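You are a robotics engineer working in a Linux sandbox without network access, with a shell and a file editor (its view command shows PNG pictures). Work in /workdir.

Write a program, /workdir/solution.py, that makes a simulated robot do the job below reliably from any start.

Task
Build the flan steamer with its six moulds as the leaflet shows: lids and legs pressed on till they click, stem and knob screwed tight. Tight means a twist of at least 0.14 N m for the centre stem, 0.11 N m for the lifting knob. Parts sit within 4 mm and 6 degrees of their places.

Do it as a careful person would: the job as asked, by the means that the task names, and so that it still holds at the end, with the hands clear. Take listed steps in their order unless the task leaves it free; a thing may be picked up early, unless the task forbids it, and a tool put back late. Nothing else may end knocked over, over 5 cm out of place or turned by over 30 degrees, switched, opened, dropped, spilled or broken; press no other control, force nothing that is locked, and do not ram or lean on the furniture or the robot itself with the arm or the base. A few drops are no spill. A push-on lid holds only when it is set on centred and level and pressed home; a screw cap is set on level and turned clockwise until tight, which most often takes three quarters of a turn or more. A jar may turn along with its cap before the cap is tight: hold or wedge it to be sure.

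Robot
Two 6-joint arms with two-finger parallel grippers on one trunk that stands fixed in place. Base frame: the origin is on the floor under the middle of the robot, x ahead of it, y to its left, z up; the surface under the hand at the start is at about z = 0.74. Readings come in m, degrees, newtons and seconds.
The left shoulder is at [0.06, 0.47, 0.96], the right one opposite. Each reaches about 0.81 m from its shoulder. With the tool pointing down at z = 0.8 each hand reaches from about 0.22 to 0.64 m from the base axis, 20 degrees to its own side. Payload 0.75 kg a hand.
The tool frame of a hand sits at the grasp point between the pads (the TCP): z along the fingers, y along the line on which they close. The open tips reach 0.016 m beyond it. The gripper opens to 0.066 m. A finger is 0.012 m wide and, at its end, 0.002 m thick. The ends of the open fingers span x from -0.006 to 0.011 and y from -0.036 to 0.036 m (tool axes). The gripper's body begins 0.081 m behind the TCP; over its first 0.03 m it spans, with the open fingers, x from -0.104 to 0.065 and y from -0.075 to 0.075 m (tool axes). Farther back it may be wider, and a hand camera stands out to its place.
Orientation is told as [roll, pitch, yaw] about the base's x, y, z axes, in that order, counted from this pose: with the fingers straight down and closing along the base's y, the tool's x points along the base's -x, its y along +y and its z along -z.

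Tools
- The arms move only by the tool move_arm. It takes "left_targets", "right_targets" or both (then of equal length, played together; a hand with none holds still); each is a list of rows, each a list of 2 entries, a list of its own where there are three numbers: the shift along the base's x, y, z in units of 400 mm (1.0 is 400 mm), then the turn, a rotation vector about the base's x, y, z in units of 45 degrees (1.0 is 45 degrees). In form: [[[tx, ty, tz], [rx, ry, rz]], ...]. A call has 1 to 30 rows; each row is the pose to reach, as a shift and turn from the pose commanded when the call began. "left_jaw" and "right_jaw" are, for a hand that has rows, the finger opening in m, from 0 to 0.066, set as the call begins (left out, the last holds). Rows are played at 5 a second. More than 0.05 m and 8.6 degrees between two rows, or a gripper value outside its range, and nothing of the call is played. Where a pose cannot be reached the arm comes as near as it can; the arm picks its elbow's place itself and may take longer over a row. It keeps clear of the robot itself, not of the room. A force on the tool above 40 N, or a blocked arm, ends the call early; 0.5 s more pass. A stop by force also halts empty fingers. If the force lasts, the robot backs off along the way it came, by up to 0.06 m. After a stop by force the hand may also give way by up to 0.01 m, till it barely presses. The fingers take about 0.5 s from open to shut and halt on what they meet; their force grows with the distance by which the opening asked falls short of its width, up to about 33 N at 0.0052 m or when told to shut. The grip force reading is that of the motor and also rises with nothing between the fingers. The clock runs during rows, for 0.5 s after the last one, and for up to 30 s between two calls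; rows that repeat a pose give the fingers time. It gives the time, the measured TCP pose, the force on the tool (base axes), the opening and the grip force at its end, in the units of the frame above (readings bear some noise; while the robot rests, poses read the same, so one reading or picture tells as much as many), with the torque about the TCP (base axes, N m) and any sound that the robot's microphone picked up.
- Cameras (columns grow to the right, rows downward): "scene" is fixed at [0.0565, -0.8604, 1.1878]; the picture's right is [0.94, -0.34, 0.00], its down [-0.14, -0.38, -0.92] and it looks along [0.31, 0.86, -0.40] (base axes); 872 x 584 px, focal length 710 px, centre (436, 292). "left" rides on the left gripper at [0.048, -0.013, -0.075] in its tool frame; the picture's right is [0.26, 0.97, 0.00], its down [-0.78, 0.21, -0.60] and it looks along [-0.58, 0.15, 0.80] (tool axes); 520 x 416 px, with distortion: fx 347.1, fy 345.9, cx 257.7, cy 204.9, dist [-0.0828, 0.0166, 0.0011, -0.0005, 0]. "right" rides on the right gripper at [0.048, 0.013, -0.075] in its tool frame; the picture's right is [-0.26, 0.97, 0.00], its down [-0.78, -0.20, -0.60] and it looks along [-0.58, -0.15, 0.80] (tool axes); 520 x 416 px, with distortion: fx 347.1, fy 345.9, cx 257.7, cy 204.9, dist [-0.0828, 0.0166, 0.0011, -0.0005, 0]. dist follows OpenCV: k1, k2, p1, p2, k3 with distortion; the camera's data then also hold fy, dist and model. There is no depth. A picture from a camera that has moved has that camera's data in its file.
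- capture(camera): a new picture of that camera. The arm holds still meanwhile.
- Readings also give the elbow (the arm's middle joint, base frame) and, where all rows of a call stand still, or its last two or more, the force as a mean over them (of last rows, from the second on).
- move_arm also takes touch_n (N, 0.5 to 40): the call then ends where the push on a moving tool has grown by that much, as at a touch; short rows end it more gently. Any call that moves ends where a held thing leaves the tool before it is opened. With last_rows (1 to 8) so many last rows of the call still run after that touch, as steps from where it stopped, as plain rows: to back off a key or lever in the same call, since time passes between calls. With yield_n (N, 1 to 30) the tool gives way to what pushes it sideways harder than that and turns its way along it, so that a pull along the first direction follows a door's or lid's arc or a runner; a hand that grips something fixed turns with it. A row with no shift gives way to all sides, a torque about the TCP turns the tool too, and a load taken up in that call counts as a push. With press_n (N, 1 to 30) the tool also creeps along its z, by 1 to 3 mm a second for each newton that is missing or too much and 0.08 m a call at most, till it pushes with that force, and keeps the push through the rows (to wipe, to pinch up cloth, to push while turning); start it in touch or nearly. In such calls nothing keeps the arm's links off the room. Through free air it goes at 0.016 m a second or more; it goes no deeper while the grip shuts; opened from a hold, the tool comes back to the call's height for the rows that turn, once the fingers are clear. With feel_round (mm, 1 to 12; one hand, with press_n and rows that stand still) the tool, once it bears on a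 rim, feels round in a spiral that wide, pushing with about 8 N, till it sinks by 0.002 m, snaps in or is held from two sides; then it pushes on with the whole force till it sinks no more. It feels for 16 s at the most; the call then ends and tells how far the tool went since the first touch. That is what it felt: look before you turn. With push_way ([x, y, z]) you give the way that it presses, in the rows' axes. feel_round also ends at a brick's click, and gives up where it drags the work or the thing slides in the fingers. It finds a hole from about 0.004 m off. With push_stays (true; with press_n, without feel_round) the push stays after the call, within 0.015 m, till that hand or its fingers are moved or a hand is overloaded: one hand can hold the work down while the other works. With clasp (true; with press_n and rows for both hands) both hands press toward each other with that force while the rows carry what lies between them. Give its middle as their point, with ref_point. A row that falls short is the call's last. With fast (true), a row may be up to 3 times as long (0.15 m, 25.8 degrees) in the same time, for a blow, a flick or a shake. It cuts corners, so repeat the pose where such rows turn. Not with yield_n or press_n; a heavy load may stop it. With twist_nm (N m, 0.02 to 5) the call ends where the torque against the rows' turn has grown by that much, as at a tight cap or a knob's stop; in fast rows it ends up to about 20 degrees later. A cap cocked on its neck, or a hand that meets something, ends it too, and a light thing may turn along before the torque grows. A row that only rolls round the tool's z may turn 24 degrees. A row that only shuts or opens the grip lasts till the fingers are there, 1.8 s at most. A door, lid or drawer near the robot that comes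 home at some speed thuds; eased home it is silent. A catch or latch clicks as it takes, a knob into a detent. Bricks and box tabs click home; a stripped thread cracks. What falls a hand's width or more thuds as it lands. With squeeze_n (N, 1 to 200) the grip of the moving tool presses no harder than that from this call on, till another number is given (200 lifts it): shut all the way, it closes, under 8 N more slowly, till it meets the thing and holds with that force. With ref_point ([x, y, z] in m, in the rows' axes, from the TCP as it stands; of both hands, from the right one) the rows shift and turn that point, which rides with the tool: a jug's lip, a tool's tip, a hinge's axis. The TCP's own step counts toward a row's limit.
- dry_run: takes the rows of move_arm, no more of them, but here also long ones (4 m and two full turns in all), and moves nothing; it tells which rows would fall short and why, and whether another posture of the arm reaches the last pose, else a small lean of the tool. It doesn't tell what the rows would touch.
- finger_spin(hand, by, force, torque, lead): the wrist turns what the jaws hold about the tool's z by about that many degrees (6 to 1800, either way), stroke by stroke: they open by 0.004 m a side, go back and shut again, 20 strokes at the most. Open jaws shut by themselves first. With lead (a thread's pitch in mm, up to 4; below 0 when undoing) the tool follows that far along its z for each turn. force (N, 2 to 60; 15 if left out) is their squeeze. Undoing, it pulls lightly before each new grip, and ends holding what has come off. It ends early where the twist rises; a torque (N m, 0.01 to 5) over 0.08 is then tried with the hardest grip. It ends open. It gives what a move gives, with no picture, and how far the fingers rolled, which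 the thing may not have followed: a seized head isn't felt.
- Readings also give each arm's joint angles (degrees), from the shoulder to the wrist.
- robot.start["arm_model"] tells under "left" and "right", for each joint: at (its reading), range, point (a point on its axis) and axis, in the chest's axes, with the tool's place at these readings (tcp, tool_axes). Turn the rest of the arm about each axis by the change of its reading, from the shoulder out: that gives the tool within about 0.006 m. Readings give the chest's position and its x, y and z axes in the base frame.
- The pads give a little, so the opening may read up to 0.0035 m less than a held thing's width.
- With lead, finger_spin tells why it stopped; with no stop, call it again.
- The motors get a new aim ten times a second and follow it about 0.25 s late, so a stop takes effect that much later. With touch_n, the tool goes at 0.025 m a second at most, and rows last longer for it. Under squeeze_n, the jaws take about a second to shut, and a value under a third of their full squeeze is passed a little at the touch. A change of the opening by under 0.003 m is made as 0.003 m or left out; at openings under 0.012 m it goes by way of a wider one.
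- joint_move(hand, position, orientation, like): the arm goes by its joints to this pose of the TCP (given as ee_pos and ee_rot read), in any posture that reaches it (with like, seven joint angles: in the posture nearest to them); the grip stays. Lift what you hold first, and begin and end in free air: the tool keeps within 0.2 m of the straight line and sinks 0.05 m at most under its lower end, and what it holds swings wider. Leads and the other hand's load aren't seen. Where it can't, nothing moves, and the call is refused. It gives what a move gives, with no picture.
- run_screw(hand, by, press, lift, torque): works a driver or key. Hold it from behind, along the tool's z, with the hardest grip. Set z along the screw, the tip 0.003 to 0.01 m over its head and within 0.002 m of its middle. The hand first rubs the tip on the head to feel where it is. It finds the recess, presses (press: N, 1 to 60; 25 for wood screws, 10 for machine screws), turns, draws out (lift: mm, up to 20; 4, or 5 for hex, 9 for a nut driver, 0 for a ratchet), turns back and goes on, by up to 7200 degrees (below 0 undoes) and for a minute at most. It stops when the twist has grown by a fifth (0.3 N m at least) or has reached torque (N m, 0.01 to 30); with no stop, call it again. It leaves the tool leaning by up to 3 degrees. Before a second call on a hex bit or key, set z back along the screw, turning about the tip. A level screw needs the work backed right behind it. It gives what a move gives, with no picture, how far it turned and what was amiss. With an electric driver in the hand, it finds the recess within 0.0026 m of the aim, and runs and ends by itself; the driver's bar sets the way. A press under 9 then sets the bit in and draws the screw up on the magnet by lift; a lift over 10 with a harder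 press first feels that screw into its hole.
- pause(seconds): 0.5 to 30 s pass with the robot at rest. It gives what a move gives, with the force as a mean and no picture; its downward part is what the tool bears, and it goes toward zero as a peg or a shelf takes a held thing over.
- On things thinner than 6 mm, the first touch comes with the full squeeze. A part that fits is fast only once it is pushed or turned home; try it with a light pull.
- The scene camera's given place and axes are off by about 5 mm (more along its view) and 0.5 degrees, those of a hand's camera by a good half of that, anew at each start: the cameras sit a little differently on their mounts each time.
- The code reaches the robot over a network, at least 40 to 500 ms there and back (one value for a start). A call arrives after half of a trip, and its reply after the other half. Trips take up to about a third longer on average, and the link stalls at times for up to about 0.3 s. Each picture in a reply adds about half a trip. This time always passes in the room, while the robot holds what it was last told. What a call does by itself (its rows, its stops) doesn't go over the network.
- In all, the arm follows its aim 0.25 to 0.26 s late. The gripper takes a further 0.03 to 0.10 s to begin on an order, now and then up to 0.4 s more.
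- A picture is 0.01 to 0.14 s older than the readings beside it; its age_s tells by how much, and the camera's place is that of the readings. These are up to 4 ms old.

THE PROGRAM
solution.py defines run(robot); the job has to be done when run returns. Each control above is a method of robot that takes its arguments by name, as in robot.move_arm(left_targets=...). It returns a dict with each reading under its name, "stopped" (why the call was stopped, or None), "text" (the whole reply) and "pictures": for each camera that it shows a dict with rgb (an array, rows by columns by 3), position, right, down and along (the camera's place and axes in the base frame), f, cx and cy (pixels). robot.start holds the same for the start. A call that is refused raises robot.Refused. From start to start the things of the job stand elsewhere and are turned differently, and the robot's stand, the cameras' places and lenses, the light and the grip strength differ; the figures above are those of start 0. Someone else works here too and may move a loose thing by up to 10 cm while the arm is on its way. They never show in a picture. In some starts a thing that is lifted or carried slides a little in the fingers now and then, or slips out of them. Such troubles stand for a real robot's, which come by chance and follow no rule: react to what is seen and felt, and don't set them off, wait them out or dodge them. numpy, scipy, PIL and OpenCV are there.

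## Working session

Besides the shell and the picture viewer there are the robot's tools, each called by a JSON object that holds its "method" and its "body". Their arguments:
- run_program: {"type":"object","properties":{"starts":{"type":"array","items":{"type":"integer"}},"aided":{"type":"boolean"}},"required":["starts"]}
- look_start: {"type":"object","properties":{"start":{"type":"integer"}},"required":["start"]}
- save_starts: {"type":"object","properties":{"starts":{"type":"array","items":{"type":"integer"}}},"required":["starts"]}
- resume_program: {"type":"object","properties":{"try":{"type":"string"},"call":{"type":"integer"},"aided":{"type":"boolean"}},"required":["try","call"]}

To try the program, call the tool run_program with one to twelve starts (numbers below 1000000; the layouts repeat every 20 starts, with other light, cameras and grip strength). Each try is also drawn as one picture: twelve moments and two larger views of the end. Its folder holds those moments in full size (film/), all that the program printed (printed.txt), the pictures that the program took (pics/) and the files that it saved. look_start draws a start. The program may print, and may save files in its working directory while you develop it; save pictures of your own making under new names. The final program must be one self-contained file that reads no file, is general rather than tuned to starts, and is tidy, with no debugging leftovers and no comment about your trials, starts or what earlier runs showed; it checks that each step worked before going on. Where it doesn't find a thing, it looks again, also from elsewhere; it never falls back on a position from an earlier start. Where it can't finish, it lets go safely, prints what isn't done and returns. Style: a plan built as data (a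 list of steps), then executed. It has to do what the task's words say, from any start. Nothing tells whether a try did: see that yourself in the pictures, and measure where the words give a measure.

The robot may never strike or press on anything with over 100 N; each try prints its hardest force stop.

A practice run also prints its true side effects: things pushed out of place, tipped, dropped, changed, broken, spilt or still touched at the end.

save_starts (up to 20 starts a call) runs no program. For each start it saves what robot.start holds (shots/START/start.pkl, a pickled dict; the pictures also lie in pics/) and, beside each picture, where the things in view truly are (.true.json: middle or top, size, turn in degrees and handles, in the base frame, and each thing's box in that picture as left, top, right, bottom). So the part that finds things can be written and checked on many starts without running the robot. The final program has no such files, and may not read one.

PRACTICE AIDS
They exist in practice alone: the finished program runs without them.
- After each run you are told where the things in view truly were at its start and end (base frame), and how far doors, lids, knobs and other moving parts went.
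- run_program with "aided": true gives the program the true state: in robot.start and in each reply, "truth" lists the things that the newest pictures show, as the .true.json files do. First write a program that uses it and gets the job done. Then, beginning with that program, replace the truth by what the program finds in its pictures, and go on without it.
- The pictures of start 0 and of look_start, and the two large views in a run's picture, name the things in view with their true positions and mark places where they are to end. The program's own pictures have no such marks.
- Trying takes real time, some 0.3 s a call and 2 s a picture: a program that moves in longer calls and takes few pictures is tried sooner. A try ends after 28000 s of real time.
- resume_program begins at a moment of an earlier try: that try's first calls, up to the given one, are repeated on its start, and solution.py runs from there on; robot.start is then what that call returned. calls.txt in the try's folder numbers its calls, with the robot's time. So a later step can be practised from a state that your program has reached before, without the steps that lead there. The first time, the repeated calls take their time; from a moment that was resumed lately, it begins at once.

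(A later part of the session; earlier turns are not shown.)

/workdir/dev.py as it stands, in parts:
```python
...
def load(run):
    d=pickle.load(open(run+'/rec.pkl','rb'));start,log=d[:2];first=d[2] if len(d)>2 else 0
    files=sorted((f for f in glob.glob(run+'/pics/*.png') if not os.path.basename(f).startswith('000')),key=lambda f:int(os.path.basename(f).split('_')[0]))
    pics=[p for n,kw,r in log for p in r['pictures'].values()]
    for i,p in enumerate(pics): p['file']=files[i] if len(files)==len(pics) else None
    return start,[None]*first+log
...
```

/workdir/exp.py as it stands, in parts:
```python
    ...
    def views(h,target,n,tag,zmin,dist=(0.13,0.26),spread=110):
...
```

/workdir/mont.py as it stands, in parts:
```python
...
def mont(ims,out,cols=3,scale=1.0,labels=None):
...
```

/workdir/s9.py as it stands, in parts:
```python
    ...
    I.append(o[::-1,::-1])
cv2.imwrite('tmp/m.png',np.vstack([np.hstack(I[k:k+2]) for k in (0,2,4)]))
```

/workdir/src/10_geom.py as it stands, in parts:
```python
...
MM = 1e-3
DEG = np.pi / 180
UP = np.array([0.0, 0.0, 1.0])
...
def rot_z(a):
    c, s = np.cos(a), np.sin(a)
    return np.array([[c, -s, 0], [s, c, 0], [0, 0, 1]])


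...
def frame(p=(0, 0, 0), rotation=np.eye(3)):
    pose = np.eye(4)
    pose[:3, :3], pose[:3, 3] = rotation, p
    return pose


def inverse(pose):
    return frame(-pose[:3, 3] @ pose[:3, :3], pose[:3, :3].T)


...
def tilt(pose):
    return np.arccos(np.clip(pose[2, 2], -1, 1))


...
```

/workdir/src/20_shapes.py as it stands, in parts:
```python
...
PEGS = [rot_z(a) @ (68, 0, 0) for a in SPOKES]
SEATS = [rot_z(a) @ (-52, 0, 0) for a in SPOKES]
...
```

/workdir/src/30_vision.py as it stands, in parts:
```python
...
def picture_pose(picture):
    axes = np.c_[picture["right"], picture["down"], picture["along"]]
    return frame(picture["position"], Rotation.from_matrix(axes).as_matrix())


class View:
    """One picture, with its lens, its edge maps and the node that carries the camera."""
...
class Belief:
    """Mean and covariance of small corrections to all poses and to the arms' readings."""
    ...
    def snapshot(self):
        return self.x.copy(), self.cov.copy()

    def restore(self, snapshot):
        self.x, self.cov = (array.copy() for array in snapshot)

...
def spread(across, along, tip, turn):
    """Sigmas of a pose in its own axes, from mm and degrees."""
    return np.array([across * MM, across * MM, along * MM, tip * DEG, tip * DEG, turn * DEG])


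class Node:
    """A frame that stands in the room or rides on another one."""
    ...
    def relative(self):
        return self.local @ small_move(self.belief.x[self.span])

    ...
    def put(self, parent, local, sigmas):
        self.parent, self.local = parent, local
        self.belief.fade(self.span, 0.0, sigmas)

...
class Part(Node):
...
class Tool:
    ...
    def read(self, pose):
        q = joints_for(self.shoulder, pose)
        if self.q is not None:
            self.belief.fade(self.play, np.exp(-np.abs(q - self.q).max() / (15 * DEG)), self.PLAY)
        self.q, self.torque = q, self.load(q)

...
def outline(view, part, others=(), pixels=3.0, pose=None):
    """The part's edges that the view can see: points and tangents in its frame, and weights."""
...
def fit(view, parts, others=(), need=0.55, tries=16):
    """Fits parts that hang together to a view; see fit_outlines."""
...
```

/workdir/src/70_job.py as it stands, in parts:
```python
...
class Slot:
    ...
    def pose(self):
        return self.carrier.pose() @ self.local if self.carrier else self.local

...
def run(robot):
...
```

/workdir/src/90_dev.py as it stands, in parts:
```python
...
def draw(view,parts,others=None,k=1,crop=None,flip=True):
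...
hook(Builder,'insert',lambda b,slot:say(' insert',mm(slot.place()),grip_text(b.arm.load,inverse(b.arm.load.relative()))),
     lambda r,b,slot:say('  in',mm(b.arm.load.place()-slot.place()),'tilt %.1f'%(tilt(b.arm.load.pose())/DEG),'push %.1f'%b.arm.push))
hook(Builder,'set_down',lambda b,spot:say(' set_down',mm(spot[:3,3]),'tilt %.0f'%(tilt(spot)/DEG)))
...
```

{"method": "run_program", "body": {"starts": [158,159,160,161,162,163,164,165,166,167,168,169]}}

```text
start 158: the program ran to its end; ended at 1278 s after 730 calls; force stops 0; side effects: none; picture: runs/070_start158/film.png
truly, at the start (base frame, m): steamer base middle [0.575, 0.071, 0.753], turned -106.0 degrees; pudding mould middle [0.598, 0.444, 0.765], turned 109.0 degrees; pudding mould middle [0.792, 0.36, 0.761], turned -170.0 degrees; pudding mould middle [0.611, 0.25, 0.765], turned -92.0 degrees; pudding mould middle [0.497, 0.46, 0.765], turned 15.0 degrees; pudding mould middle [0.514, 0.343, 0.765], turned -92.0 degrees; pudding mould middle [0.524, 0.238, 0.765], turned 82.0 degrees; steamer shelf middle [0.59, -0.155, 0.756], turned -90.0 degrees; mould lid middle [0.414, 0.437, 0.755], turned -92.0 degrees; mould lid middle [0.412, 0.345, 0.755], turned -92.0 degrees; mould lid middle [0.409, 0.253, 0.755], turned -92.0 degrees; mould lid middle [0.423, -0.113, 0.755], turned -90.0 degrees; mould lid middle [0.423, -0.205, 0.755], turned -90.0 degrees; mould lid middle [0.405, -0.287, 0.755], turned -173.0 degrees; shelf leg middle [0.645, -0.273, 0.782], turned -90.0 degrees; shelf leg middle [0.61, -0.317, 0.782], turned -90.0 degrees
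truly, at the end (base frame, m): steamer base middle [0.402, 0.034, 0.753], turned -93.0 degrees; pudding mould middle [0.427, -0.012, 0.845], turned 38.0 degrees; pudding mould middle [0.351, 0.037, 0.845], turned -122.0 degrees; pudding mould middle [0.43, 0.078, 0.845], turned -170.0 degrees; pudding mould middle [0.426, -0.012, 0.774], turned -43.0 degrees; pudding mould middle [0.431, 0.078, 0.774], turned -134.0 degrees; pudding mould middle [0.351, 0.037, 0.774], turned 42.0 degrees; steamer shelf middle [0.402, 0.034, 0.833], turned -93.0 degrees; mould lid middle [0.431, 0.078, 0.8], turned -139.0 degrees; mould lid middle [0.351, 0.037, 0.8], turned -122.0 degrees; mould lid middle [0.43, 0.078, 0.871], turned -109.0 degrees; mould lid middle [0.351, 0.037, 0.871], turned 178.0 degrees; mould lid middle [0.427, -0.012, 0.871], turned -61.0 degrees; mould lid middle [0.426, -0.012, 0.8], turned -175.0 degrees; shelf leg middle [0.366, -0.023, 0.792], turned -47.0 degrees; shelf leg middle [0.372, 0.095, 0.792], turned -137.0 degrees
set_up base: a base is not where it was
The steamer is built.

start 159: the program ran to its end; ended at 1303 s after 626 calls; force stops 0; side effects: none; picture: runs/070_start159/film.png
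truly, at the start (base frame, m): steamer base middle [0.457, -0.075, 0.753], turned -112.0 degrees; pudding mould middle [0.505, 0.312, 0.765], turned -56.0 degrees; pudding mould middle [0.541, 0.225, 0.765], turned 7.0 degrees; pudding mould middle [0.521, 0.077, 0.765], turned -52.0 degrees; pudding mould middle [0.272, 0.377, 0.761], turned -177.0 degrees; pudding mould middle [0.464, 0.193, 0.765], turned -177.0 degrees; pudding mould middle [0.404, 0.083, 0.765], turned -34.0 degrees; steamer shelf middle [0.489, -0.305, 0.756], turned -90.0 degrees; mould lid middle [0.3, 0.285, 0.755], turned 2.0 degrees; mould lid middle [0.323, 0.195, 0.755], turned -90.0 degrees; mould lid middle [0.323, 0.103, 0.755], turned -90.0 degrees; mould lid middle [0.323, -0.263, 0.755], turned -90.0 degrees; mould lid middle [0.323, -0.355, 0.755], turned -90.0 degrees; mould lid middle [0.468, -0.534, 0.751], turned -7.0 degrees; shelf leg middle [0.545, -0.423, 0.782], turned -90.0 degrees; shelf leg middle [0.51, -0.467, 0.782], turned -90.0 degrees
truly, at the end (base frame, m): steamer base middle [0.311, -0.043, 0.753], turned -90.0 degrees; pudding mould middle [0.26, -0.043, 0.774], turned -132.0 degrees; pudding mould middle [0.26, -0.043, 0.845], turned 0.0 degrees; pudding mould middle [0.338, 0.002, 0.845], turned -110.0 degrees; pudding mould middle [0.338, -0.088, 0.774], turned 127.0 degrees; pudding mould middle [0.338, 0.002, 0.774], turned 144.0 degrees; pudding mould middle [0.337, -0.088, 0.845], turned -44.0 degrees; steamer shelf middle [0.311, -0.043, 0.833], turned -90.0 degrees; mould lid middle [0.338, 0.002, 0.871], turned -105.0 degrees; mould lid middle [0.26, -0.043, 0.871], turned 165.0 degrees; mould lid middle [0.26, -0.043, 0.8], turned -75.0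 degrees; mould lid middle [0.338, -0.088, 0.8], turned -76.0 degrees; mould lid middle [0.337, -0.088, 0.871], turned 51.0 degrees; shelf leg middle [0.278, -0.102, 0.792], turned -30.0 degrees; shelf leg middle [0.278, 0.016, 0.792], turned -30.0 degrees; shelf leg middle [0.38, -0.043, 0.792], turned -91.0 degrees
The steamer is built.

start 160: the program ran to its end; ended at 1331 s after 667 calls; force stops 0; side effects: none; picture: runs/070_start160/film.png
truly, at the start (base frame, m): steamer base middle [0.423, -0.04, 0.753], turned -102.0 degrees; pudding mould middle [0.644, 0.351, 0.761], turned 42.0 degrees; pudding mould middle [0.475, 0.245, 0.765], turned -90.0 degrees; pudding mould middle [0.475, 0.155, 0.765], turned -90.0 degrees; pudding mould middle [0.342, 0.427, 0.761], turned 44.0 degrees; pudding mould middle [0.375, 0.245, 0.765], turned -90.0 degrees; pudding mould middle [0.375, 0.155, 0.765], turned -90.0 degrees; steamer shelf middle [0.453, -0.261, 0.756], turned -90.0 degrees; mould lid middle [0.298, 0.337, 0.755], turned -13.0 degrees; mould lid middle [0.273, 0.245, 0.755], turned -90.0 degrees; mould lid middle [0.273, 0.153, 0.755], turned -90.0 degrees; mould lid middle [0.286, -0.22, 0.755], turned -90.0 degrees; mould lid middle [0.287, -0.312, 0.755], turned -90.0 degrees; mould lid middle [0.287, -0.404, 0.755], turned -90.0 degrees; shelf leg middle [0.509, -0.379, 0.782], turned -90.0 degrees; shelf leg middle [0.475, -0.423, 0.782], turned -90.0 degrees
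truly, at the end (base frame, m): steamer base middle [0.299, -0.027, 0.753], turned -89.0 degrees; pudding mould middle [0.324, 0.02, 0.845], turned -37.0 degrees; pudding mould middle [0.248, -0.027, 0.845], turned -79.0 degrees; pudding mould middle [0.327, -0.07, 0.774], turned -4.0 degrees; pudding mould middle [0.248, -0.028, 0.774], turned -103.0 degrees; pudding mould middle [0.324, 0.019, 0.774], turned -112.0 degrees; steamer shelf middle [0.299, -0.026, 0.833], turned -89.0 degrees; mould lid middle [0.324, 0.019, 0.8], turned -43.0 degrees; mould lid middle [0.324, 0.02, 0.871], turned -73.0 degrees; mould lid middle [0.248, -0.027, 0.871], turned -163.0 degrees; mould lid middle [0.326, -0.071, 0.871], turned -103.0 degrees; mould lid middle [0.248, -0.028, 0.8], turned -60.0 degrees; mould lid middle [0.327, -0.07, 0.8], turned -103.0 degrees; shelf leg middle [0.267, -0.086, 0.792], turned -43.0 degrees; shelf leg middle [0.264, 0.032, 0.792], turned -15.0 degrees; shelf leg middle [0.368, -0.025, 0.792], turned -118.0 degrees
put_on shelf: a part slipped out
Stopped: not in place any more: stem. Not done: inspect steamer

start 161: the program ran to its end; ended at 1330 s after 657 calls; force stops 0; side effects: none; picture: runs/070_start161/film.png
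truly, at the start (base frame, m): steamer base middle [0.501, -0.012, 0.753], turned -94.0 degrees; pudding mould middle [0.518, 0.332, 0.765], turned -90.0 degrees; pudding mould middle [0.627, 0.303, 0.761], turned 164.0 degrees; pudding mould middle [0.515, 0.131, 0.765], turned -176.0 degrees; pudding mould middle [0.327, 0.426, 0.761], turned 178.0 degrees; pudding mould middle [0.418, 0.242, 0.765], turned -90.0 degrees; pudding mould middle [0.425, 0.128, 0.765], turned 167.0 degrees; steamer shelf middle [0.489, -0.255, 0.756], turned -90.0 degrees; mould lid middle [0.316, 0.333, 0.755], turned -90.0 degrees; mould lid middle [0.316, 0.241, 0.755], turned -90.0 degrees; mould lid middle [0.317, 0.149, 0.755], turned -90.0 degrees; mould lid middle [0.339, -0.213, 0.755], turned 119.0 degrees; mould lid middle [0.323, -0.305, 0.755], turned -90.0 degrees; mould lid middle [0.323, -0.397, 0.755], turned -90.0 degrees; shelf leg middle [0.545, -0.373, 0.782], turned -90.0 degrees; shelf leg middle [0.51, -0.417, 0.782], turned -90.0 degrees
truly, at the end (base frame, m): steamer base middle [0.308, -0.019, 0.753], turned -91.0 degrees; pudding mould middle [0.335, 0.026, 0.774], turned -139.0 degrees; pudding mould middle [0.334, 0.026, 0.845], turned 63.0 degrees; pudding mould middle [0.256, -0.018, 0.845], turned -168.0 degrees; pudding mould middle [0.334, -0.065, 0.774], turned 124.0 degrees; pudding mould middle [0.257, -0.018, 0.774], turned -128.0 degrees; pudding mould middle [0.333, -0.065, 0.845], turned 149.0 degrees; steamer shelf middle [0.307, -0.019, 0.833], turned -91.0 degrees; mould lid middle [0.335, 0.026, 0.8], turned -105.0 degrees; mould lid middle [0.334, 0.026, 0.871], turned -120.0 degrees; mould lid middle [0.256, -0.018, 0.871],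 turned -150.0 degrees; mould lid middle [0.333, -0.065, 0.871], turned 148.0 degrees; mould lid middle [0.257, -0.018, 0.8], turned -61.0 degrees; mould lid middle [0.334, -0.065, 0.8], turned -121.0 degrees; shelf leg middle [0.273, -0.078, 0.792], turned -46.0 degrees; shelf leg middle [0.376, -0.02, 0.792], turned -46.0 degrees
The steamer is built.

start 162: the program ran to its end; ended at 1437 s after 644 calls; force stops 0; side effects: none; picture: runs/070_start162/film.png
truly, at the start (base frame, m): steamer base middle [0.539, -0.091, 0.753], turned -109.0 degrees; pudding mould middle [0.551, 0.288, 0.765], turned -10.0 degrees; pudding mould middle [0.721, 0.143, 0.761], turned -73.0 degrees; pudding mould middle [0.575, 0.105, 0.765], turned -90.0 degrees; pudding mould middle [0.488, 0.375, 0.761], turned -39.0 degrees; pudding mould middle [0.363, 0.367, 0.761], turned -173.0 degrees; pudding mould middle [0.492, 0.098, 0.765], turned 28.0 degrees; steamer shelf middle [0.539, -0.305, 0.756], turned -90.0 degrees; mould lid middle [0.36, 0.202, 0.755], turned -131.0 degrees; mould lid middle [0.529, 0.196, 0.755], turned 31.0 degrees; mould lid middle [0.373, 0.103, 0.755], turned -90.0 degrees; mould lid middle [0.373, -0.263, 0.755], turned -90.0 degrees; mould lid middle [0.365, -0.346, 0.755], turned -73.0 degrees; mould lid middle [0.379, -0.534, 0.751], turned 88.0 degrees; shelf leg middle [0.595, -0.423, 0.782], turned -90.0 degrees; shelf leg middle [0.56, -0.467, 0.782], turned -90.0 degrees
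truly, at the end (base frame, m): steamer base middle [0.361, -0.034, 0.753], turned -90.0 degrees; pudding mould middle [0.309, -0.034, 0.774], turned -67.0 degrees; pudding mould middle [0.309, -0.034, 0.845], turned -39.0 degrees; pudding mould middle [0.387, 0.011, 0.845], turned -138.0 degrees; pudding mould middle [0.387, 0.011, 0.774], turned -79.0 degrees; pudding mould middle [0.387, -0.079, 0.774], turned 134.0 degrees; pudding mould middle [0.387, -0.079, 0.845], turned 3.0 degrees; steamer shelf middle [0.36, -0.034, 0.833], turned -90.0 degrees; mould lid middle [0.387, 0.011, 0.8], turned -132.0 degrees; mould lid middle [0.309, -0.034, 0.871], turned 15.0 degrees; mould lid middle [0.387, 0.011, 0.871], turned -151.0 degrees; mould lid middle [0.387, -0.079, 0.871], turned -76.0 degrees; mould lid middle [0.309, -0.034, 0.8], turned -28.0 degrees; mould lid middle [0.387, -0.079, 0.8], turned -153.0 degrees; shelf leg middle [0.327, -0.093, 0.792], turned -30.0 degrees; shelf leg middle [0.327, 0.025, 0.792], turned -29.0 degrees
The steamer is built.

start 163: the program ran to its end; ended at 1313 s after 667 calls; force stops 0; side effects: none; picture: runs/070_start163/film.png
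truly, at the start (base frame, m): steamer base middle [0.498, -0.126, 0.753], turned -118.0 degrees; pudding mould middle [0.554, 0.223, 0.765], turned -114.0 degrees; pudding mould middle [0.669, 0.143, 0.761], turned 153.0 degrees; pudding mould middle [0.575, 0.055, 0.765], turned -90.0 degrees; pudding mould middle [0.475, 0.235, 0.765], turned -90.0 degrees; pudding mould middle [0.503, 0.126, 0.765], turned 173.0 degrees; pudding mould middle [0.475, 0.055, 0.765], turned -90.0 degrees; steamer shelf middle [0.553, -0.342, 0.756], turned 89.0 degrees; mould lid middle [0.414, 0.15, 0.755], turned 102.0 degrees; mould lid middle [0.457, 0.327, 0.751], turned 122.0 degrees; mould lid middle [0.373, 0.053, 0.755], turned -90.0 degrees; mould lid middle [0.373, -0.313, 0.755], turned -90.0 degrees; mould lid middle [0.373, -0.405, 0.755], turned -90.0 degrees; mould lid middle [0.35, -0.499, 0.755], turned -27.0 degrees; shelf leg middle [0.595, -0.473, 0.782], turned -90.0 degrees; shelf leg middle [0.56, -0.517, 0.782], turned -90.0 degrees
truly, at the end (base frame, m): steamer base middle [0.361, -0.083, 0.753], turned -93.0 degrees; pudding mould middle [0.31, -0.08, 0.774], turned -156.0 degrees; pudding mould middle [0.391, -0.041, 0.845], turned 73.0 degrees; pudding mould middle [0.31, -0.08, 0.845], turned -101.0 degrees; pudding mould middle [0.385, -0.13, 0.774], turned -135.0 degrees; pudding mould middle [0.39, -0.04, 0.774], turned 168.0 degrees; pudding mould middle [0.385, -0.13, 0.845], turned -116.0 degrees; steamer shelf middle [0.362, -0.083, 0.833], turned 146.0 degrees; mould lid middle [0.391, -0.041, 0.871], turned 83.0 degrees; mould lid middle [0.39, -0.04, 0.8], turned 119.0 degrees; mould lid middle [0.31, -0.08, 0.871], turned -48.0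 degrees; mould lid middle [0.385, -0.13, 0.871], turned -79.0 degrees; mould lid middle [0.31, -0.08, 0.8], turned -63.0 degrees; mould lid middle [0.385, -0.13, 0.8], turned 31.0 degrees; shelf leg middle [0.324, -0.14, 0.792], turned -48.0 degrees; shelf leg middle [0.331, -0.023, 0.792], turned -33.0 degrees
put_on stem: a part slipped out
The steamer is built.

start 164: the program ran to its end; ended at 1268 s after 666 calls; force stops 0; side effects: none; picture: runs/070_start164/film.png
truly, at the start (base frame, m): steamer base middle [0.492, 0.008, 0.753], turned -90.0 degrees; pudding mould middle [0.753, 0.375, 0.761], turned -146.0 degrees; pudding mould middle [0.575, 0.295, 0.765], turned -90.0 degrees; pudding mould middle [0.592, 0.198, 0.765], turned -180.0 degrees; pudding mould middle [0.499, 0.376, 0.765], turned 94.0 degrees; pudding mould middle [0.364, 0.377, 0.765], turned 178.0 degrees; pudding mould middle [0.472, 0.186, 0.765], turned 110.0 degrees; steamer shelf middle [0.54, -0.205, 0.756], turned -90.0 degrees; mould lid middle [0.342, 0.473, 0.751], turned -62.0 degrees; mould lid middle [0.429, 0.291, 0.755], turned 76.0 degrees; mould lid middle [0.373, 0.203, 0.755], turned -90.0 degrees; mould lid middle [0.373, -0.163, 0.755], turned -90.0 degrees; mould lid middle [0.373, -0.255, 0.755], turned -90.0 degrees; mould lid middle [0.405, -0.356, 0.755], turned -142.0 degrees; shelf leg middle [0.595, -0.323, 0.782], turned -90.0 degrees; shelf leg middle [0.56, -0.367, 0.782], turned -90.0 degrees
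truly, at the end (base frame, m): steamer base middle [0.361, -0.012, 0.753], turned -88.0 degrees; pudding mould middle [0.31, -0.013, 0.845], turned 162.0 degrees; pudding mould middle [0.389, -0.056, 0.845], turned -139.0 degrees; pudding mould middle [0.386, 0.034, 0.845], turned 113.0 degrees; pudding mould middle [0.386, 0.034, 0.774], turned 37.0 degrees; pudding mould middle [0.31, -0.013, 0.774], turned 73.0 degrees; steamer shelf middle [0.361, -0.011, 0.833], turned -89.0 degrees; mould lid middle [0.386, 0.034, 0.8], turned 164.0 degrees; mould lid middle [0.386, 0.034, 0.871], turned 62.0 degrees; mould lid middle [0.31, -0.013, 0.871], turned -119.0 degrees; mould lid middle [0.389, -0.056, 0.871], turned 47.0 degrees; mould lid middle [0.31, -0.013, 0.8], turned -59.0 degrees; mould lid middle [0.389, -0.055, 0.8], turned 99.0 degrees; shelf leg middle [0.329, -0.071, 0.792], turned -44.0 degrees; shelf leg middle [0.326, 0.046, 0.792], turned -28.0 degrees; shelf leg middle [0.429, -0.01, 0.792], turned 31.0 degrees
The steamer is built.

start 165: the program ran to its end; ended at 1088 s after 625 calls; force stops 0; side effects: none; picture: runs/070_start165/film.png
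truly, at the start (base frame, m): steamer base middle [0.505, -0.066, 0.753], turned -94.0 degrees; pudding mould middle [0.525, 0.335, 0.765], turned -90.0 degrees; pudding mould middle [0.523, 0.174, 0.765], turned 75.0 degrees; pudding mould middle [0.611, 0.265, 0.761], turned -81.0 degrees; pudding mould middle [0.425, 0.335, 0.765], turned -90.0 degrees; pudding mould middle [0.425, 0.245, 0.765], turned -90.0 degrees; pudding mould middle [0.399, 0.13, 0.765], turned -100.0 degrees; steamer shelf middle [0.489, -0.255, 0.756], turned -90.0 degrees; mould lid middle [0.274, 0.424, 0.751], turned -94.0 degrees; mould lid middle [0.334, 0.297, 0.755], turned 55.0 degrees; mould lid middle [0.323, 0.153, 0.755], turned -90.0 degrees; mould lid middle [0.323, -0.213, 0.755], turned -90.0 degrees; mould lid middle [0.323, -0.305, 0.755], turned -90.0 degrees; mould lid middle [0.358, -0.411, 0.755], turned 177.0 degrees; shelf leg middle [0.545, -0.373, 0.782], turned -90.0 degrees; shelf leg middle [0.51, -0.417, 0.782], turned -90.0 degrees
truly, at the end (base frame, m): steamer base middle [0.307, -0.023, 0.753], turned -90.0 degrees; pudding mould middle [0.333, -0.068, 0.845], turned -143.0 degrees; pudding mould middle [0.255, -0.022, 0.845], turned 65.0 degrees; pudding mould middle [0.333, 0.022, 0.845], turned -165.0 degrees; pudding mould middle [0.333, -0.068, 0.774], turned -143.0 degrees; pudding mould middle [0.256, -0.023, 0.774], turned -113.0 degrees; pudding mould middle [0.334, 0.022, 0.774], turned -128.0 degrees; steamer shelf middle [0.307, -0.023, 0.833], turned -90.0 degrees; mould lid middle [0.334, 0.022, 0.8], turned -79.0 degrees; mould lid middle [0.333, 0.022, 0.871], turned 40.0 degrees; mould lid middle [0.255, -0.022, 0.871], turned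 -135.0 degrees; mould lid middle [0.333, -0.068, 0.871], turned -61.0 degrees; mould lid middle [0.256, -0.023, 0.8], turned -60.0 degrees; mould lid middle [0.333, -0.068, 0.8], turned 159.0 degrees; shelf leg middle [0.274, -0.082, 0.792], turned -45.0 degrees; shelf leg middle [0.376, -0.023, 0.792], turned -31.0 degrees
put_on lid: a lid is not where it was
put_on stem: a part slipped out
The steamer is built.

start 166: the program ran to its end; ended at 1230 s after 720 calls; force stops 0; side effects: none; picture: runs/070_start166/film.png
truly, at the start (base frame, m): steamer base middle [0.536, 0.0, 0.753], turned -102.0 degrees; pudding mould middle [0.753, 0.394, 0.761], turned -83.0 degrees; pudding mould middle [0.567, 0.353, 0.765], turned -8.0 degrees; pudding mould middle [0.683, 0.305, 0.761], turned 76.0 degrees; pudding mould middle [0.449, 0.276, 0.765], turned 80.0 degrees; pudding mould middle [0.464, 0.475, 0.761], turned -110.0 degrees; pudding mould middle [0.49, 0.178, 0.765], turned -76.0 degrees; steamer shelf middle [0.539, -0.205, 0.756], turned -90.0 degrees; mould lid middle [0.373, 0.387, 0.755], turned -90.0 degrees; mould lid middle [0.373, 0.295, 0.755], turned -90.0 degrees; mould lid middle [0.373, 0.203, 0.755], turned -90.0 degrees; mould lid middle [0.373, -0.163, 0.755], turned -90.0 degrees; mould lid middle [0.373, -0.255, 0.755], turned -90.0 degrees; mould lid middle [0.351, -0.361, 0.755], turned 127.0 degrees; shelf leg middle [0.595, -0.323, 0.782], turned -90.0 degrees; shelf leg middle [0.56, -0.367, 0.782], turned -90.0 degrees
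truly, at the end (base frame, m): steamer base middle [0.359, -0.024, 0.753], turned -90.0 degrees; pudding mould middle [0.306, -0.024, 0.845], turned -136.0 degrees; pudding mould middle [0.384, -0.069, 0.845], turned -63.0 degrees; pudding mould middle [0.385, 0.021, 0.845], turned 7.0 degrees; pudding mould middle [0.385, 0.021, 0.774], turned 61.0 degrees; pudding mould middle [0.307, -0.024, 0.774], turned -111.0 degrees; steamer shelf middle [0.358, -0.024, 0.833], turned -90.0 degrees; mould lid middle [0.385, 0.021, 0.8], turned -137.0 degrees; mould lid middle [0.307, -0.024, 0.8], turned -120.0 degrees; mould lid middle [0.385, 0.021, 0.871], turned -124.0 degrees; mould lid middle [0.306, -0.024, 0.871], turned 59.0 degrees; mould lid middle [0.384, -0.069, 0.871], turned -76.0 degrees; shelf leg middle [0.325, -0.083, 0.792], turned -46.0 degrees; shelf leg middle [0.326, 0.035, 0.792], turned -135.0 degrees; shelf leg middle [0.427, -0.024, 0.792], turned 167.0 degrees; centre stem middle [0.359, -0.024, 0.831], turned -60.0 degrees
put_on lid: a lid is not where it was
The steamer is built.

start 167: the program ran to its end; ended at 1239 s after 670 calls; force stops 0; side effects: none; picture: runs/070_start167/film.png
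truly, at the start (base frame, m): steamer base middle [0.446, -0.019, 0.753], turned -84.0 degrees; pudding mould middle [0.475, 0.335, 0.765], turned -90.0 degrees; pudding mould middle [0.475, 0.245, 0.765], turned -90.0 degrees; pudding mould middle [0.475, 0.155, 0.765], turned -90.0 degrees; pudding mould middle [0.38, 0.359, 0.765], turned -110.0 degrees; pudding mould middle [0.55, 0.421, 0.761], turned 92.0 degrees; pudding mould middle [0.372, 0.135, 0.765], turned -62.0 degrees; steamer shelf middle [0.439, -0.255, 0.756], turned -90.0 degrees; mould lid middle [0.273, 0.337, 0.755], turned -90.0 degrees; mould lid middle [0.273, 0.245, 0.755], turned -90.0 degrees; mould lid middle [0.273, 0.153, 0.755], turned -90.0 degrees; mould lid middle [0.268, -0.222, 0.755], turned 100.0 degrees; mould lid middle [0.273, -0.305, 0.755], turned -90.0 degrees; mould lid middle [0.273, -0.397, 0.755], turned -90.0 degrees; shelf leg middle [0.495, -0.373, 0.782], turned -90.0 degrees; shelf leg middle [0.46, -0.417, 0.782], turned -90.0 degrees
truly, at the end (base frame, m): steamer base middle [0.295, -0.03, 0.753], turned -90.0 degrees; pudding mould middle [0.244, -0.03, 0.774], turned -116.0 degrees; pudding mould middle [0.322, -0.075, 0.845], turned -129.0 degrees; pudding mould middle [0.321, 0.015, 0.845], turned -158.0 degrees; pudding mould middle [0.322, -0.075, 0.774], turned -162.0 degrees; pudding mould middle [0.243, -0.029, 0.845], turned 56.0 degrees; pudding mould middle [0.322, 0.015, 0.774], turned -86.0 degrees; steamer shelf middle [0.295, -0.03, 0.833], turned -90.0 degrees; mould lid middle [0.322, 0.015, 0.8], turned -120.0 degrees; mould lid middle [0.321, 0.015, 0.871], turned -90.0 degrees; mould lid middle [0.243, -0.029, 0.871], turned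 -150.0 degrees; mould lid middle [0.322, -0.075, 0.871], turned 145.0 degrees; mould lid middle [0.244, -0.03, 0.8], turned -45.0 degrees; mould lid middle [0.322, -0.075, 0.8], turned -119.0 degrees; shelf leg middle [0.262, -0.089, 0.792], turned -45.0 degrees; shelf leg middle [0.364, -0.03, 0.792], turned -32.0 degrees
put_on knob: a knob is not where it was
The steamer is built.

start 168: the program ran to its end; ended at 1197 s after 664 calls; force stops 0; side effects: none; picture: runs/070_start168/film.png
truly, at the start (base frame, m): steamer base middle [0.516, 0.093, 0.753], turned -86.0 degrees; pudding mould middle [0.598, 0.426, 0.765], turned -160.0 degrees; pudding mould middle [0.663, 0.334, 0.761], turned 100.0 degrees; pudding mould middle [0.604, 0.248, 0.765], turned -19.0 degrees; pudding mould middle [0.512, 0.358, 0.765], turned 37.0 degrees; pudding mould middle [0.43, 0.518, 0.761], turned -91.0 degrees; pudding mould middle [0.449, 0.227, 0.765], turned 11.0 degrees; steamer shelf middle [0.539, -0.155, 0.756], turned -90.0 degrees; mould lid middle [0.373, 0.437, 0.755], turned -90.0 degrees; mould lid middle [0.414, 0.355, 0.755], turned 12.0 degrees; mould lid middle [0.373, 0.253, 0.755], turned -90.0 degrees; mould lid middle [0.373, -0.113, 0.755], turned -90.0 degrees; mould lid middle [0.373, -0.205, 0.755], turned -90.0 degrees; mould lid middle [0.369, -0.383, 0.751], turned 103.0 degrees; shelf leg middle [0.595, -0.273, 0.782], turned -90.0 degrees; shelf leg middle [0.56, -0.317, 0.782], turned -90.0 degrees
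truly, at the end (base frame, m): steamer base middle [0.357, 0.024, 0.753], turned -91.0 degrees; pudding mould middle [0.383, -0.021, 0.845], turned 131.0 degrees; pudding mould middle [0.306, 0.025, 0.845], turned 57.0 degrees; pudding mould middle [0.383, 0.069, 0.845], turned -103.0 degrees; pudding mould middle [0.306, 0.025, 0.774], turned -12.0 degrees; pudding mould middle [0.383, -0.021, 0.774], turned -158.0 degrees; steamer shelf middle [0.357, 0.024, 0.833], turned -91.0 degrees; mould lid middle [0.384, 0.069, 0.8], turned -136.0 degrees; mould lid middle [0.306, 0.025, 0.8], turned -32.0 degrees; mould lid middle [0.383, 0.069, 0.871], turned -120.0 degrees; mould lid middle [0.306, 0.025, 0.871], turned -16.0 degrees; mould lid middle [0.383, -0.021, 0.871], turned -75.0 degrees; mould lid middle [0.383, -0.021, 0.8], turned 74.0 degrees; shelf leg middle [0.323, -0.034, 0.792], turned -60.0 degrees; shelf leg middle [0.325, 0.084, 0.792], turned 164.0 degrees; shelf leg middle [0.426, 0.023, 0.792], turned 90.0 degrees
The steamer is built.

start 169: the program ran to its end; ended at 1147 s after 604 calls; force stops 0; side effects: none; picture: runs/070_start169/film.png
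truly, at the start (base frame, m): steamer base middle [0.45, -0.028, 0.753], turned -114.0 degrees; pudding mould middle [0.53, 0.358, 0.765], turned -173.0 degrees; pudding mould middle [0.712, 0.222, 0.761], turned -180.0 degrees; pudding mould middle [0.532, 0.252, 0.765], turned -94.0 degrees; pudding mould middle [0.316, 0.42, 0.761], turned 104.0 degrees; pudding mould middle [0.453, 0.222, 0.765], turned 87.0 degrees; pudding mould middle [0.457, 0.124, 0.765], turned -65.0 degrees; steamer shelf middle [0.489, -0.255, 0.756], turned -90.0 degrees; mould lid middle [0.418, 0.32, 0.755], turned 11.0 degrees; mould lid middle [0.312, 0.242, 0.755], turned -90.0 degrees; mould lid middle [0.312, 0.15, 0.755], turned -90.0 degrees; mould lid middle [0.323, -0.213, 0.755], turned -90.0 degrees; mould lid middle [0.29, -0.484, 0.751], turned -88.0 degrees; mould lid middle [0.317, -0.299, 0.755], turned -154.0 degrees; shelf leg middle [0.545, -0.373, 0.782], turned -90.0 degrees; shelf leg middle [0.51, -0.417, 0.782], turned -90.0 degrees
truly, at the end (base frame, m): steamer base middle [0.302, -0.024, 0.753], turned -90.0 degrees; pudding mould middle [0.33, 0.021, 0.774], turned 135.0 degrees; pudding mould middle [0.329, 0.02, 0.845], turned 114.0 degrees; pudding mould middle [0.328, -0.07, 0.845], turned -148.0 degrees; pudding mould middle [0.329, -0.069, 0.774], turned 44.0 degrees; pudding mould middle [0.251, -0.024, 0.774], turned 61.0 degrees; pudding mould middle [0.25, -0.024, 0.845], turned -57.0 degrees; steamer shelf middle [0.302, -0.025, 0.833], turned -91.0 degrees; mould lid middle [0.329, 0.02, 0.871], turned -34.0 degrees; mould lid middle [0.33, 0.021, 0.8], turned -106.0 degrees; mould lid middle [0.25, -0.024, 0.871], turned -151.0 degrees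; mould lid middle [0.328, -0.07, 0.871], turned -75.0 degrees; mould lid middle [0.329, -0.069, 0.8], turned 47.0 degrees; mould lid middle [0.251, -0.024, 0.8], turned -125.0 degrees; shelf leg middle [0.268, -0.083, 0.792], turned -45.0 degrees; shelf leg middle [0.371, -0.025, 0.792], turned -30.0 degrees
The steamer is built.
```

```bash
cd /workdir; cmp solution.py old/v70/solution.py && echo same; ls runs/070_start160 runs/070_start160/film; ls runs/070_start160/pics | sort -n | tail -8; cat mont.py
```

```text
same
runs/070_start160:
calls.txt
film
film.png
pics
printed.txt
solution.py

runs/070_start160/film:
00_0s.png
01_42s.png
02_106s.png
03_156s.png
04_218s.png
05_304s.png
06_479s.png
07_666s.png
08_875s.png
09_1023s.png
10_1198s.png
11_1331s.png
702_right.json
702_right.png
718_right.json
718_right.png
720_right.json
720_right.png
722_right.json
722_right.png
import sys,cv2,numpy as np,os
def mont(ims,out,cols=3,scale=1.0,labels=None):
    L=[]
    for i,im in enumerate(ims):
        lab=labels[i] if labels else None
        if isinstance(im,str):
            lab=lab or os.path.basename(im); im=cv2.imread(im)
        im=cv2.resize(im,None,fx=scale,fy=scale,interpolation=cv2.INTER_CUBIC if scale>1 else cv2.INTER_AREA)
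        if lab: cv2.putText(im,lab,(4,im.shape[0]-6),cv2.FONT_HERSHEY_SIMPLEX,0.5,(0,255,255),1)
        L.append(im)
    h=max(i.shape[0] for i in L);w=max(i.shape[1] for i in L)
    cols=min(cols,len(L));rows=(len(L)+cols-1)//cols
    M=np.zeros((rows*h,cols*w,3),np.uint8)
    for i,im in enumerate(L): M[i//cols*h:i//cols*h+im.shape[0],i%cols*w:i%cols*w+im.shape[1]]=im
    cv2.imwrite(out,M)
if __name__=='__main__':
    mont(sys.argv[4:],sys.argv[1],int(sys.argv[2]),float(sys.argv[3]))
```

View /workdir/runs/070_start160/film.png

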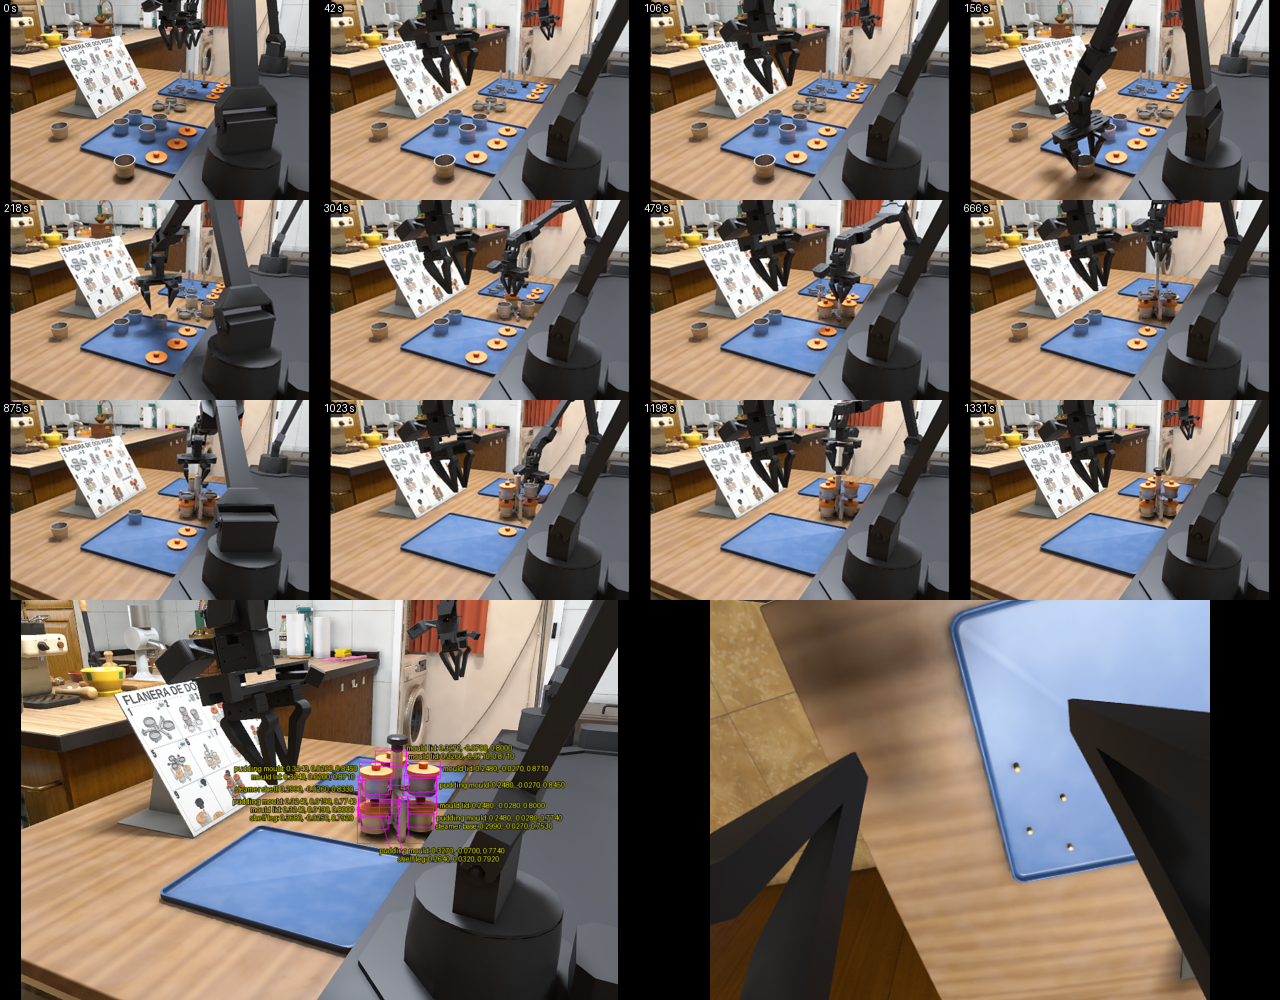

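```bash
cd /workdir; cat > e3.py <<'E'
from dev import *
def measure(run,x,y,yaw,save=False):
    B=Belief();Z=np.zeros(6)
    def add(kind,parent,p):
        q=Part(B,kind,np.eye(4),Z);q.put(parent,frame(np.multiply(p,MM)),spread(.4,.3,.2,.001));parts.append(q);return q
    base=Part(B,'base',frame((x,y,.74),rot_z((yaw+90)*DEG)),spread(.3,.1,.01,.5));parts=[base]
    shelf=add('shelf',base,81*UP);stem=add('stem',base,14.4*UP)
    for s in SEATS:
        add('lid',add('mould',base,s+13.6*UP),36*UP);add('lid',add('mould',shelf,s+3.6*UP),36*UP)
    for p in PEGS: add('leg',base,p+13*UP)
    knob=add('knob',stem,147*UP);views=[]
    for f in sorted(glob.glob(run+'/pics/*.png'),key=lambda f:int(os.path.basename(f).split('_')[0]))[-3:]:
        pic=json.load(open(f[:-4]+'.json'));pic['rgb']=cv2.imread(f)[...,::-1].copy()
        cam=Node(B,Node(B,None,picture_pose(pic),Z),np.eye(4),spread(8,8,3,3));v=View(pic,cam,0)
        if (fit(v,parts[:-1],parts,.4,300) or 0)>.4: views.append(v)
    known=B.snapshot();res=[]
    for t in range(0,45,5):
        knob.put(stem,frame(.147*UP,rot_z(t*DEG)),spread(.5,3,.5,3))
        sh=[fit(v,[knob],parts,.3,30) or 0 for v in views];res.append((np.mean(sh),knob.relative(),inverse(base.pose())@knob.pose()));B.restore(known)
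    sh,rel,inb=max(res,key=lambda r:r[0]);knob.put(stem,rel,Z)
    low={}
    for p in parts:
        s=[(round(float(r),2),int(outline(v,p,parts)[2].sum())) for v in views if (r:=fit(v,[p],parts,1.1,1)) is not None]
        if p is stem: st=s
        if s: low[p.kind]=min(low.get(p.kind,1),max(s)[0])
    print(run[-3:],len(views),'knob %.2f'%sh,'off',mm(inb[:3,3]-.1614*UP),'tilt %.1f'%(tilt(inb)/DEG),'stem',st,{k:v for k,v in low.items() if k not in('stem','knob')},flush=True)
    if save: mont([draw(v,[stem,knob],parts,2,(420,480)) for v in views],'tmp/m.png',3)
E={158:(.402,.034,-93),159:(.311,-.043,-90),160:(.299,-.027,-89),161:(.308,-.019,-91),162:(.361,-.034,-90),163:(.361,-.083,-93),164:(.361,-.012,-88),165:(.307,-.023,-90),166:(.359,-.024,-90),167:(.295,-.03,-90),168:(.357,.024,-91),169:(.302,-.024,-90)}
if __name__=='__main__':
    for s,e in E.items(): measure('runs/070_start%d'%s,*e,save=s==160)
E
timeout 560 python e3.py
```

```text
158 3 knob 0.75 off [ 0.5 -0.4 -1.3] tilt 0.5 stem [(0.53, 55), (0.45, 47), (0.56, 62)] {'base': 0.67, 'shelf': 0.68, 'lid': 0.78, 'mould': 0.74, 'leg': 0.41}
159 3 knob 0.77 off [ 0.2  0.2 -1.4] tilt 0.3 stem [(0.66, 53), (0.61, 52), (0.64, 50)] {'base': 0.74, 'shelf': 0.71, 'lid': 0.8, 'leg': 0.4}
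160 3 knob 0.88 off [ 0.5 -0.2 -1. ] tilt 0.5 stem [(0.51, 68), (0.36, 52), (0.44, 52)] {'base': 0.7, 'shelf': 0.73, 'lid': 0.68, 'leg': 0.53}
161 3 knob 0.76 off [ 0.2  0.  -1.6] tilt 0.3 stem [(0.64, 55), (0.48, 52), (0.53, 56)] {'base': 0.57, 'shelf': 0.76, 'lid': 0.73, 'leg': 0.53}
162 3 knob 0.84 off [-0.  -0.4 -1.2] tilt 0.6 stem [(0.55, 56), (0.55, 50), (0.63, 56)] {'base': 0.66, 'shelf': 0.73, 'lid': 0.73, 'leg': 0.71}
163 3 knob 0.80 off [ 0.4  0.3 -1.2] tilt 0.5 stem [(0.59, 52), (0.59, 53), (0.68, 56)] {'base': 0.64, 'shelf': 0.73, 'lid': 0.81, 'leg': 0.53}
164 3 knob 0.81 off [ 0.4 -0.1 -0.9] tilt 0.9 stem [(0.63, 54), (0.55, 49), (0.63, 61)] {'base': 0.67, 'shelf': 0.71, 'lid': 0.78, 'mould': 0.65, 'leg': 0.59}
165 3 knob 0.80 off [ 0.3 -0.1 -0.8] tilt 0.6 stem [(0.66, 55), (0.62, 52), (0.6, 54)] {'base': 0.69, 'shelf': 0.73, 'lid': 0.82, 'leg': 0.54}
166 3 knob 0.74 off [ 0.3  0.3 -1.1] tilt 0.5 stem [(0.57, 53), (0.54, 53), (0.7, 61)] {'base': 0.64, 'shelf': 0.71, 'lid': 0.72, 'leg': 0.65}
167 3 knob 0.80 off [ 0.4  0.3 -0.9] tilt 0.6 stem [(0.72, 57), (0.6, 54), (0.57, 52)] {'base': 0.65, 'shelf': 0.75, 'lid': 0.8, 'leg': 0.46}
168 3 knob 0.74 off [ 0.4 -0.4 -1.2] tilt 0.5 stem [(0.76, 54), (0.5, 50), (0.6, 61)] {'base': 0.67, 'shelf': 0.71, 'lid': 0.73, 'mould': 0.73, 'leg': 0.55}
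169 3 knob 0.80 off [ 0.1  0.3 -1.2] tilt 0.4 stem [(0.61, 53), (0.56, 50), (0.53, 51)] {'base': 0.7, 'shelf': 0.71, 'lid': 0.73, 'leg': 0.55}
```

View /workdir/tmp/m.png

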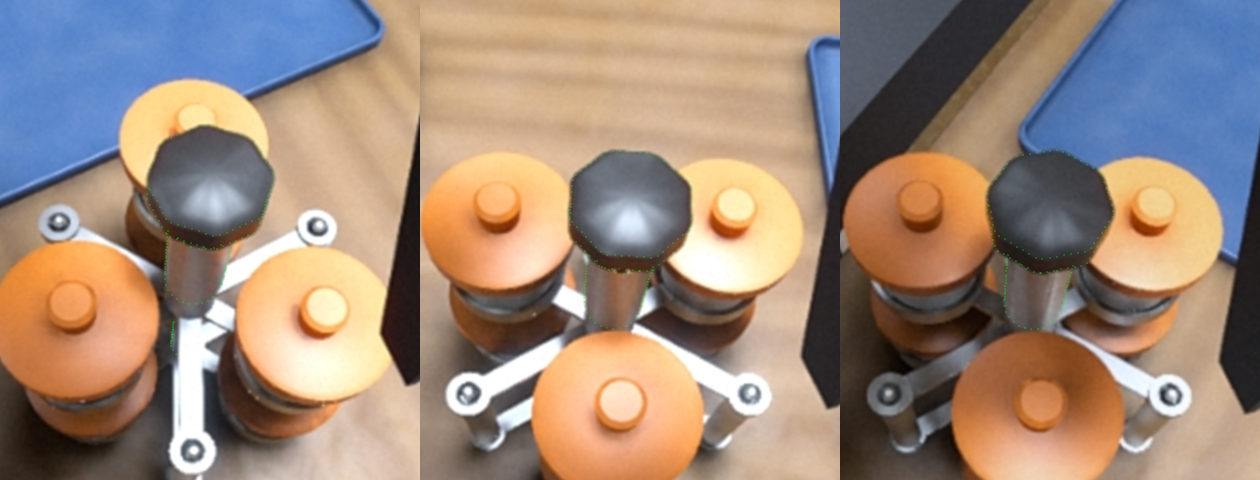

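```bash
cd /workdir; for s in 160 159; do echo == $s; tail -42 runs/070_start$s/calls.txt | cut -c1-150 | tail -16; done; sed -n '/def inspect/,/# -------- when/p' src/70_job.py
```

```text
== 160
652 1292.0 s move_arm
653 1293.5 s move_arm
654 1294.9 s move_arm
655 1296.3 s move_arm
656 1297.9 s move_arm
657 1299.3 s move_arm
658 1300.5 s move_arm
659 1302.8 s move_arm
660 1309.7 s move_arm
661 1310.7 s move_arm
662 1311.0 s capture
663 1315.8 s move_arm
664 1316.1 s capture
665 1323.0 s move_arm
666 1323.3 s capture
667 1331.2 s move_arm
== 159
611 1263.3 s move_arm
612 1264.8 s move_arm
613 1266.3 s move_arm
614 1267.8 s move_arm
615 1269.2 s move_arm
616 1270.7 s move_arm
617 1272.0 s move_arm
618 1274.2 s move_arm
619 1280.8 s move_arm
620 1281.9 s move_arm
621 1282.3 s capture
622 1287.1 s move_arm
623 1287.5 s capture
624 1294.7 s move_arm
625 1295.1 s capture
626 1302.7 s move_arm
    def inspect(self, step):
        """Looks from several sides whether the parts are still in their places, however they are turned.
        The legs are mostly hidden; the shelf that rests on them stands for them."""
        shares, parts = {}, [part for part in self.room.steamer() if part.kind != "leg"]
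        for pose in Planner(self.room, self.arm).viewpoints(self.room.base.place() + 0.09 * UP, 0.3)[:3]:
            self.travel(pose, OPEN)
            view = self.arm.look()
            self.sight_steamer(view)
            for part in parts:
                if (share := self.sight(view, [part], part.doubt(0, 0, 0, 15), need=1)) is not None:
                    shares[part] = max(share, shares.get(part, 0))
        if missing := [part.kind for part, share in shares.items() if share < 0.25]:
            raise DeadEnd(f"not in place any more: {', '.join(missing)}")

    # -------- when something goes wrong
```

```bash
cd /workdir; python - <<'E'
import glob,re,collections
for f in sorted(glob.glob('runs/053_start*/log.txt'))+['runs/069_start127/log.txt']:
    t=open(f).read()
    if '===== inspect' not in t: continue
    t=t[t.index('===== inspect'):]
    if '069' in f: t=t[:t.index('===== put_on')]
    views=collections.OrderedDict()
    for n,k,s in re.findall(r'^ *(\d+) +\d+s +sight (\w+) 1 s0.0 (\S+)',t,re.M): views.setdefault(n,[]).append((k,None if s=='None' else float(s)))
    V=[v for v in views.values()][:3];best=collections.defaultdict(list)
    for col in zip(*V):
        s=[x for _,x in col if x is not None];best[col[0][0]].append(max(s) if s else None)
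    print(f[5:17],' '.join('%s %s'%(k,sorted(x for x in v if x is not None)) if k=='lid' else '%s %s'%(k,min((x for x in v if x is not None),default=None)) for k,v in best.items()))
E
```

```text
053_start118 base 0.69 shelf 0.68 lid [0.73, 0.74, 0.86, 0.91, 0.93, 1.0] mould None stem 0.74 knob 0.9 leg 0.66
053_start119 base 0.64 shelf 0.67 lid [0.71, 0.72, 0.77, 0.78, 0.8, 0.88] mould None stem 0.58 knob 0.81 leg 0.51
053_start124 base 0.69 shelf 0.73 lid [0.74, 0.81, 0.82, 0.83, 0.87, 0.89] mould None stem 0.52 knob 0.29 leg 0.7
053_start125 base 0.74 shelf 0.73 lid [0.81, 0.81, 0.83, 0.86, 0.87, 0.87] mould None stem 0.66 knob 0.83 leg 0.71
053_start126 base 0.69 shelf 0.69 lid [0.72, 0.79, 0.8, 0.81, 0.81, 0.94] mould None stem 0.64 knob 0.47 leg 0.45
053_start127 base 0.6 shelf 0.56 lid [0.21, 0.74, 0.75, 0.76, 0.81, 0.83] mould None stem 0.39 knob 0.8 leg 0.53
053_start128 base 0.74 shelf 0.69 lid [0.69, 0.79, 0.82, 0.82, 0.86, 0.87] mould 0.81 stem 0.42 knob 0.41 leg 0.48
053_start129 base 0.67 shelf 0.74 lid [0.78, 0.8, 0.82, 0.83, 0.83, 0.88] mould None stem 0.68 knob 0.79 leg 0.4
053_start130 base 0.67 shelf 0.67 lid [0.73, 0.83, 0.84, 0.84, 0.86, 0.91] mould None stem 0.51 knob 0.83 leg 0.5
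053_start131 base 0.68 lid [0.7, 0.84, 0.85, 0.87, 0.88, 0.95] mould None stem 0.55 knob 0.45 leg 0.61 shelf 0.75
053_start132 base 0.61 shelf 0.63 lid [0.64, 0.68, 0.76, 0.77, 0.79, 0.83] mould None stem 0.5 knob 0.77 leg 0.36
053_start133 base 0.63 shelf 0.73 lid [0.79, 0.81, 0.83, 0.84, 0.85, 0.87] mould None stem 0.63 knob 0.83 leg 0.45
069_start127 shelf 0.55 lid [0.19, 0.77, 0.8]
```

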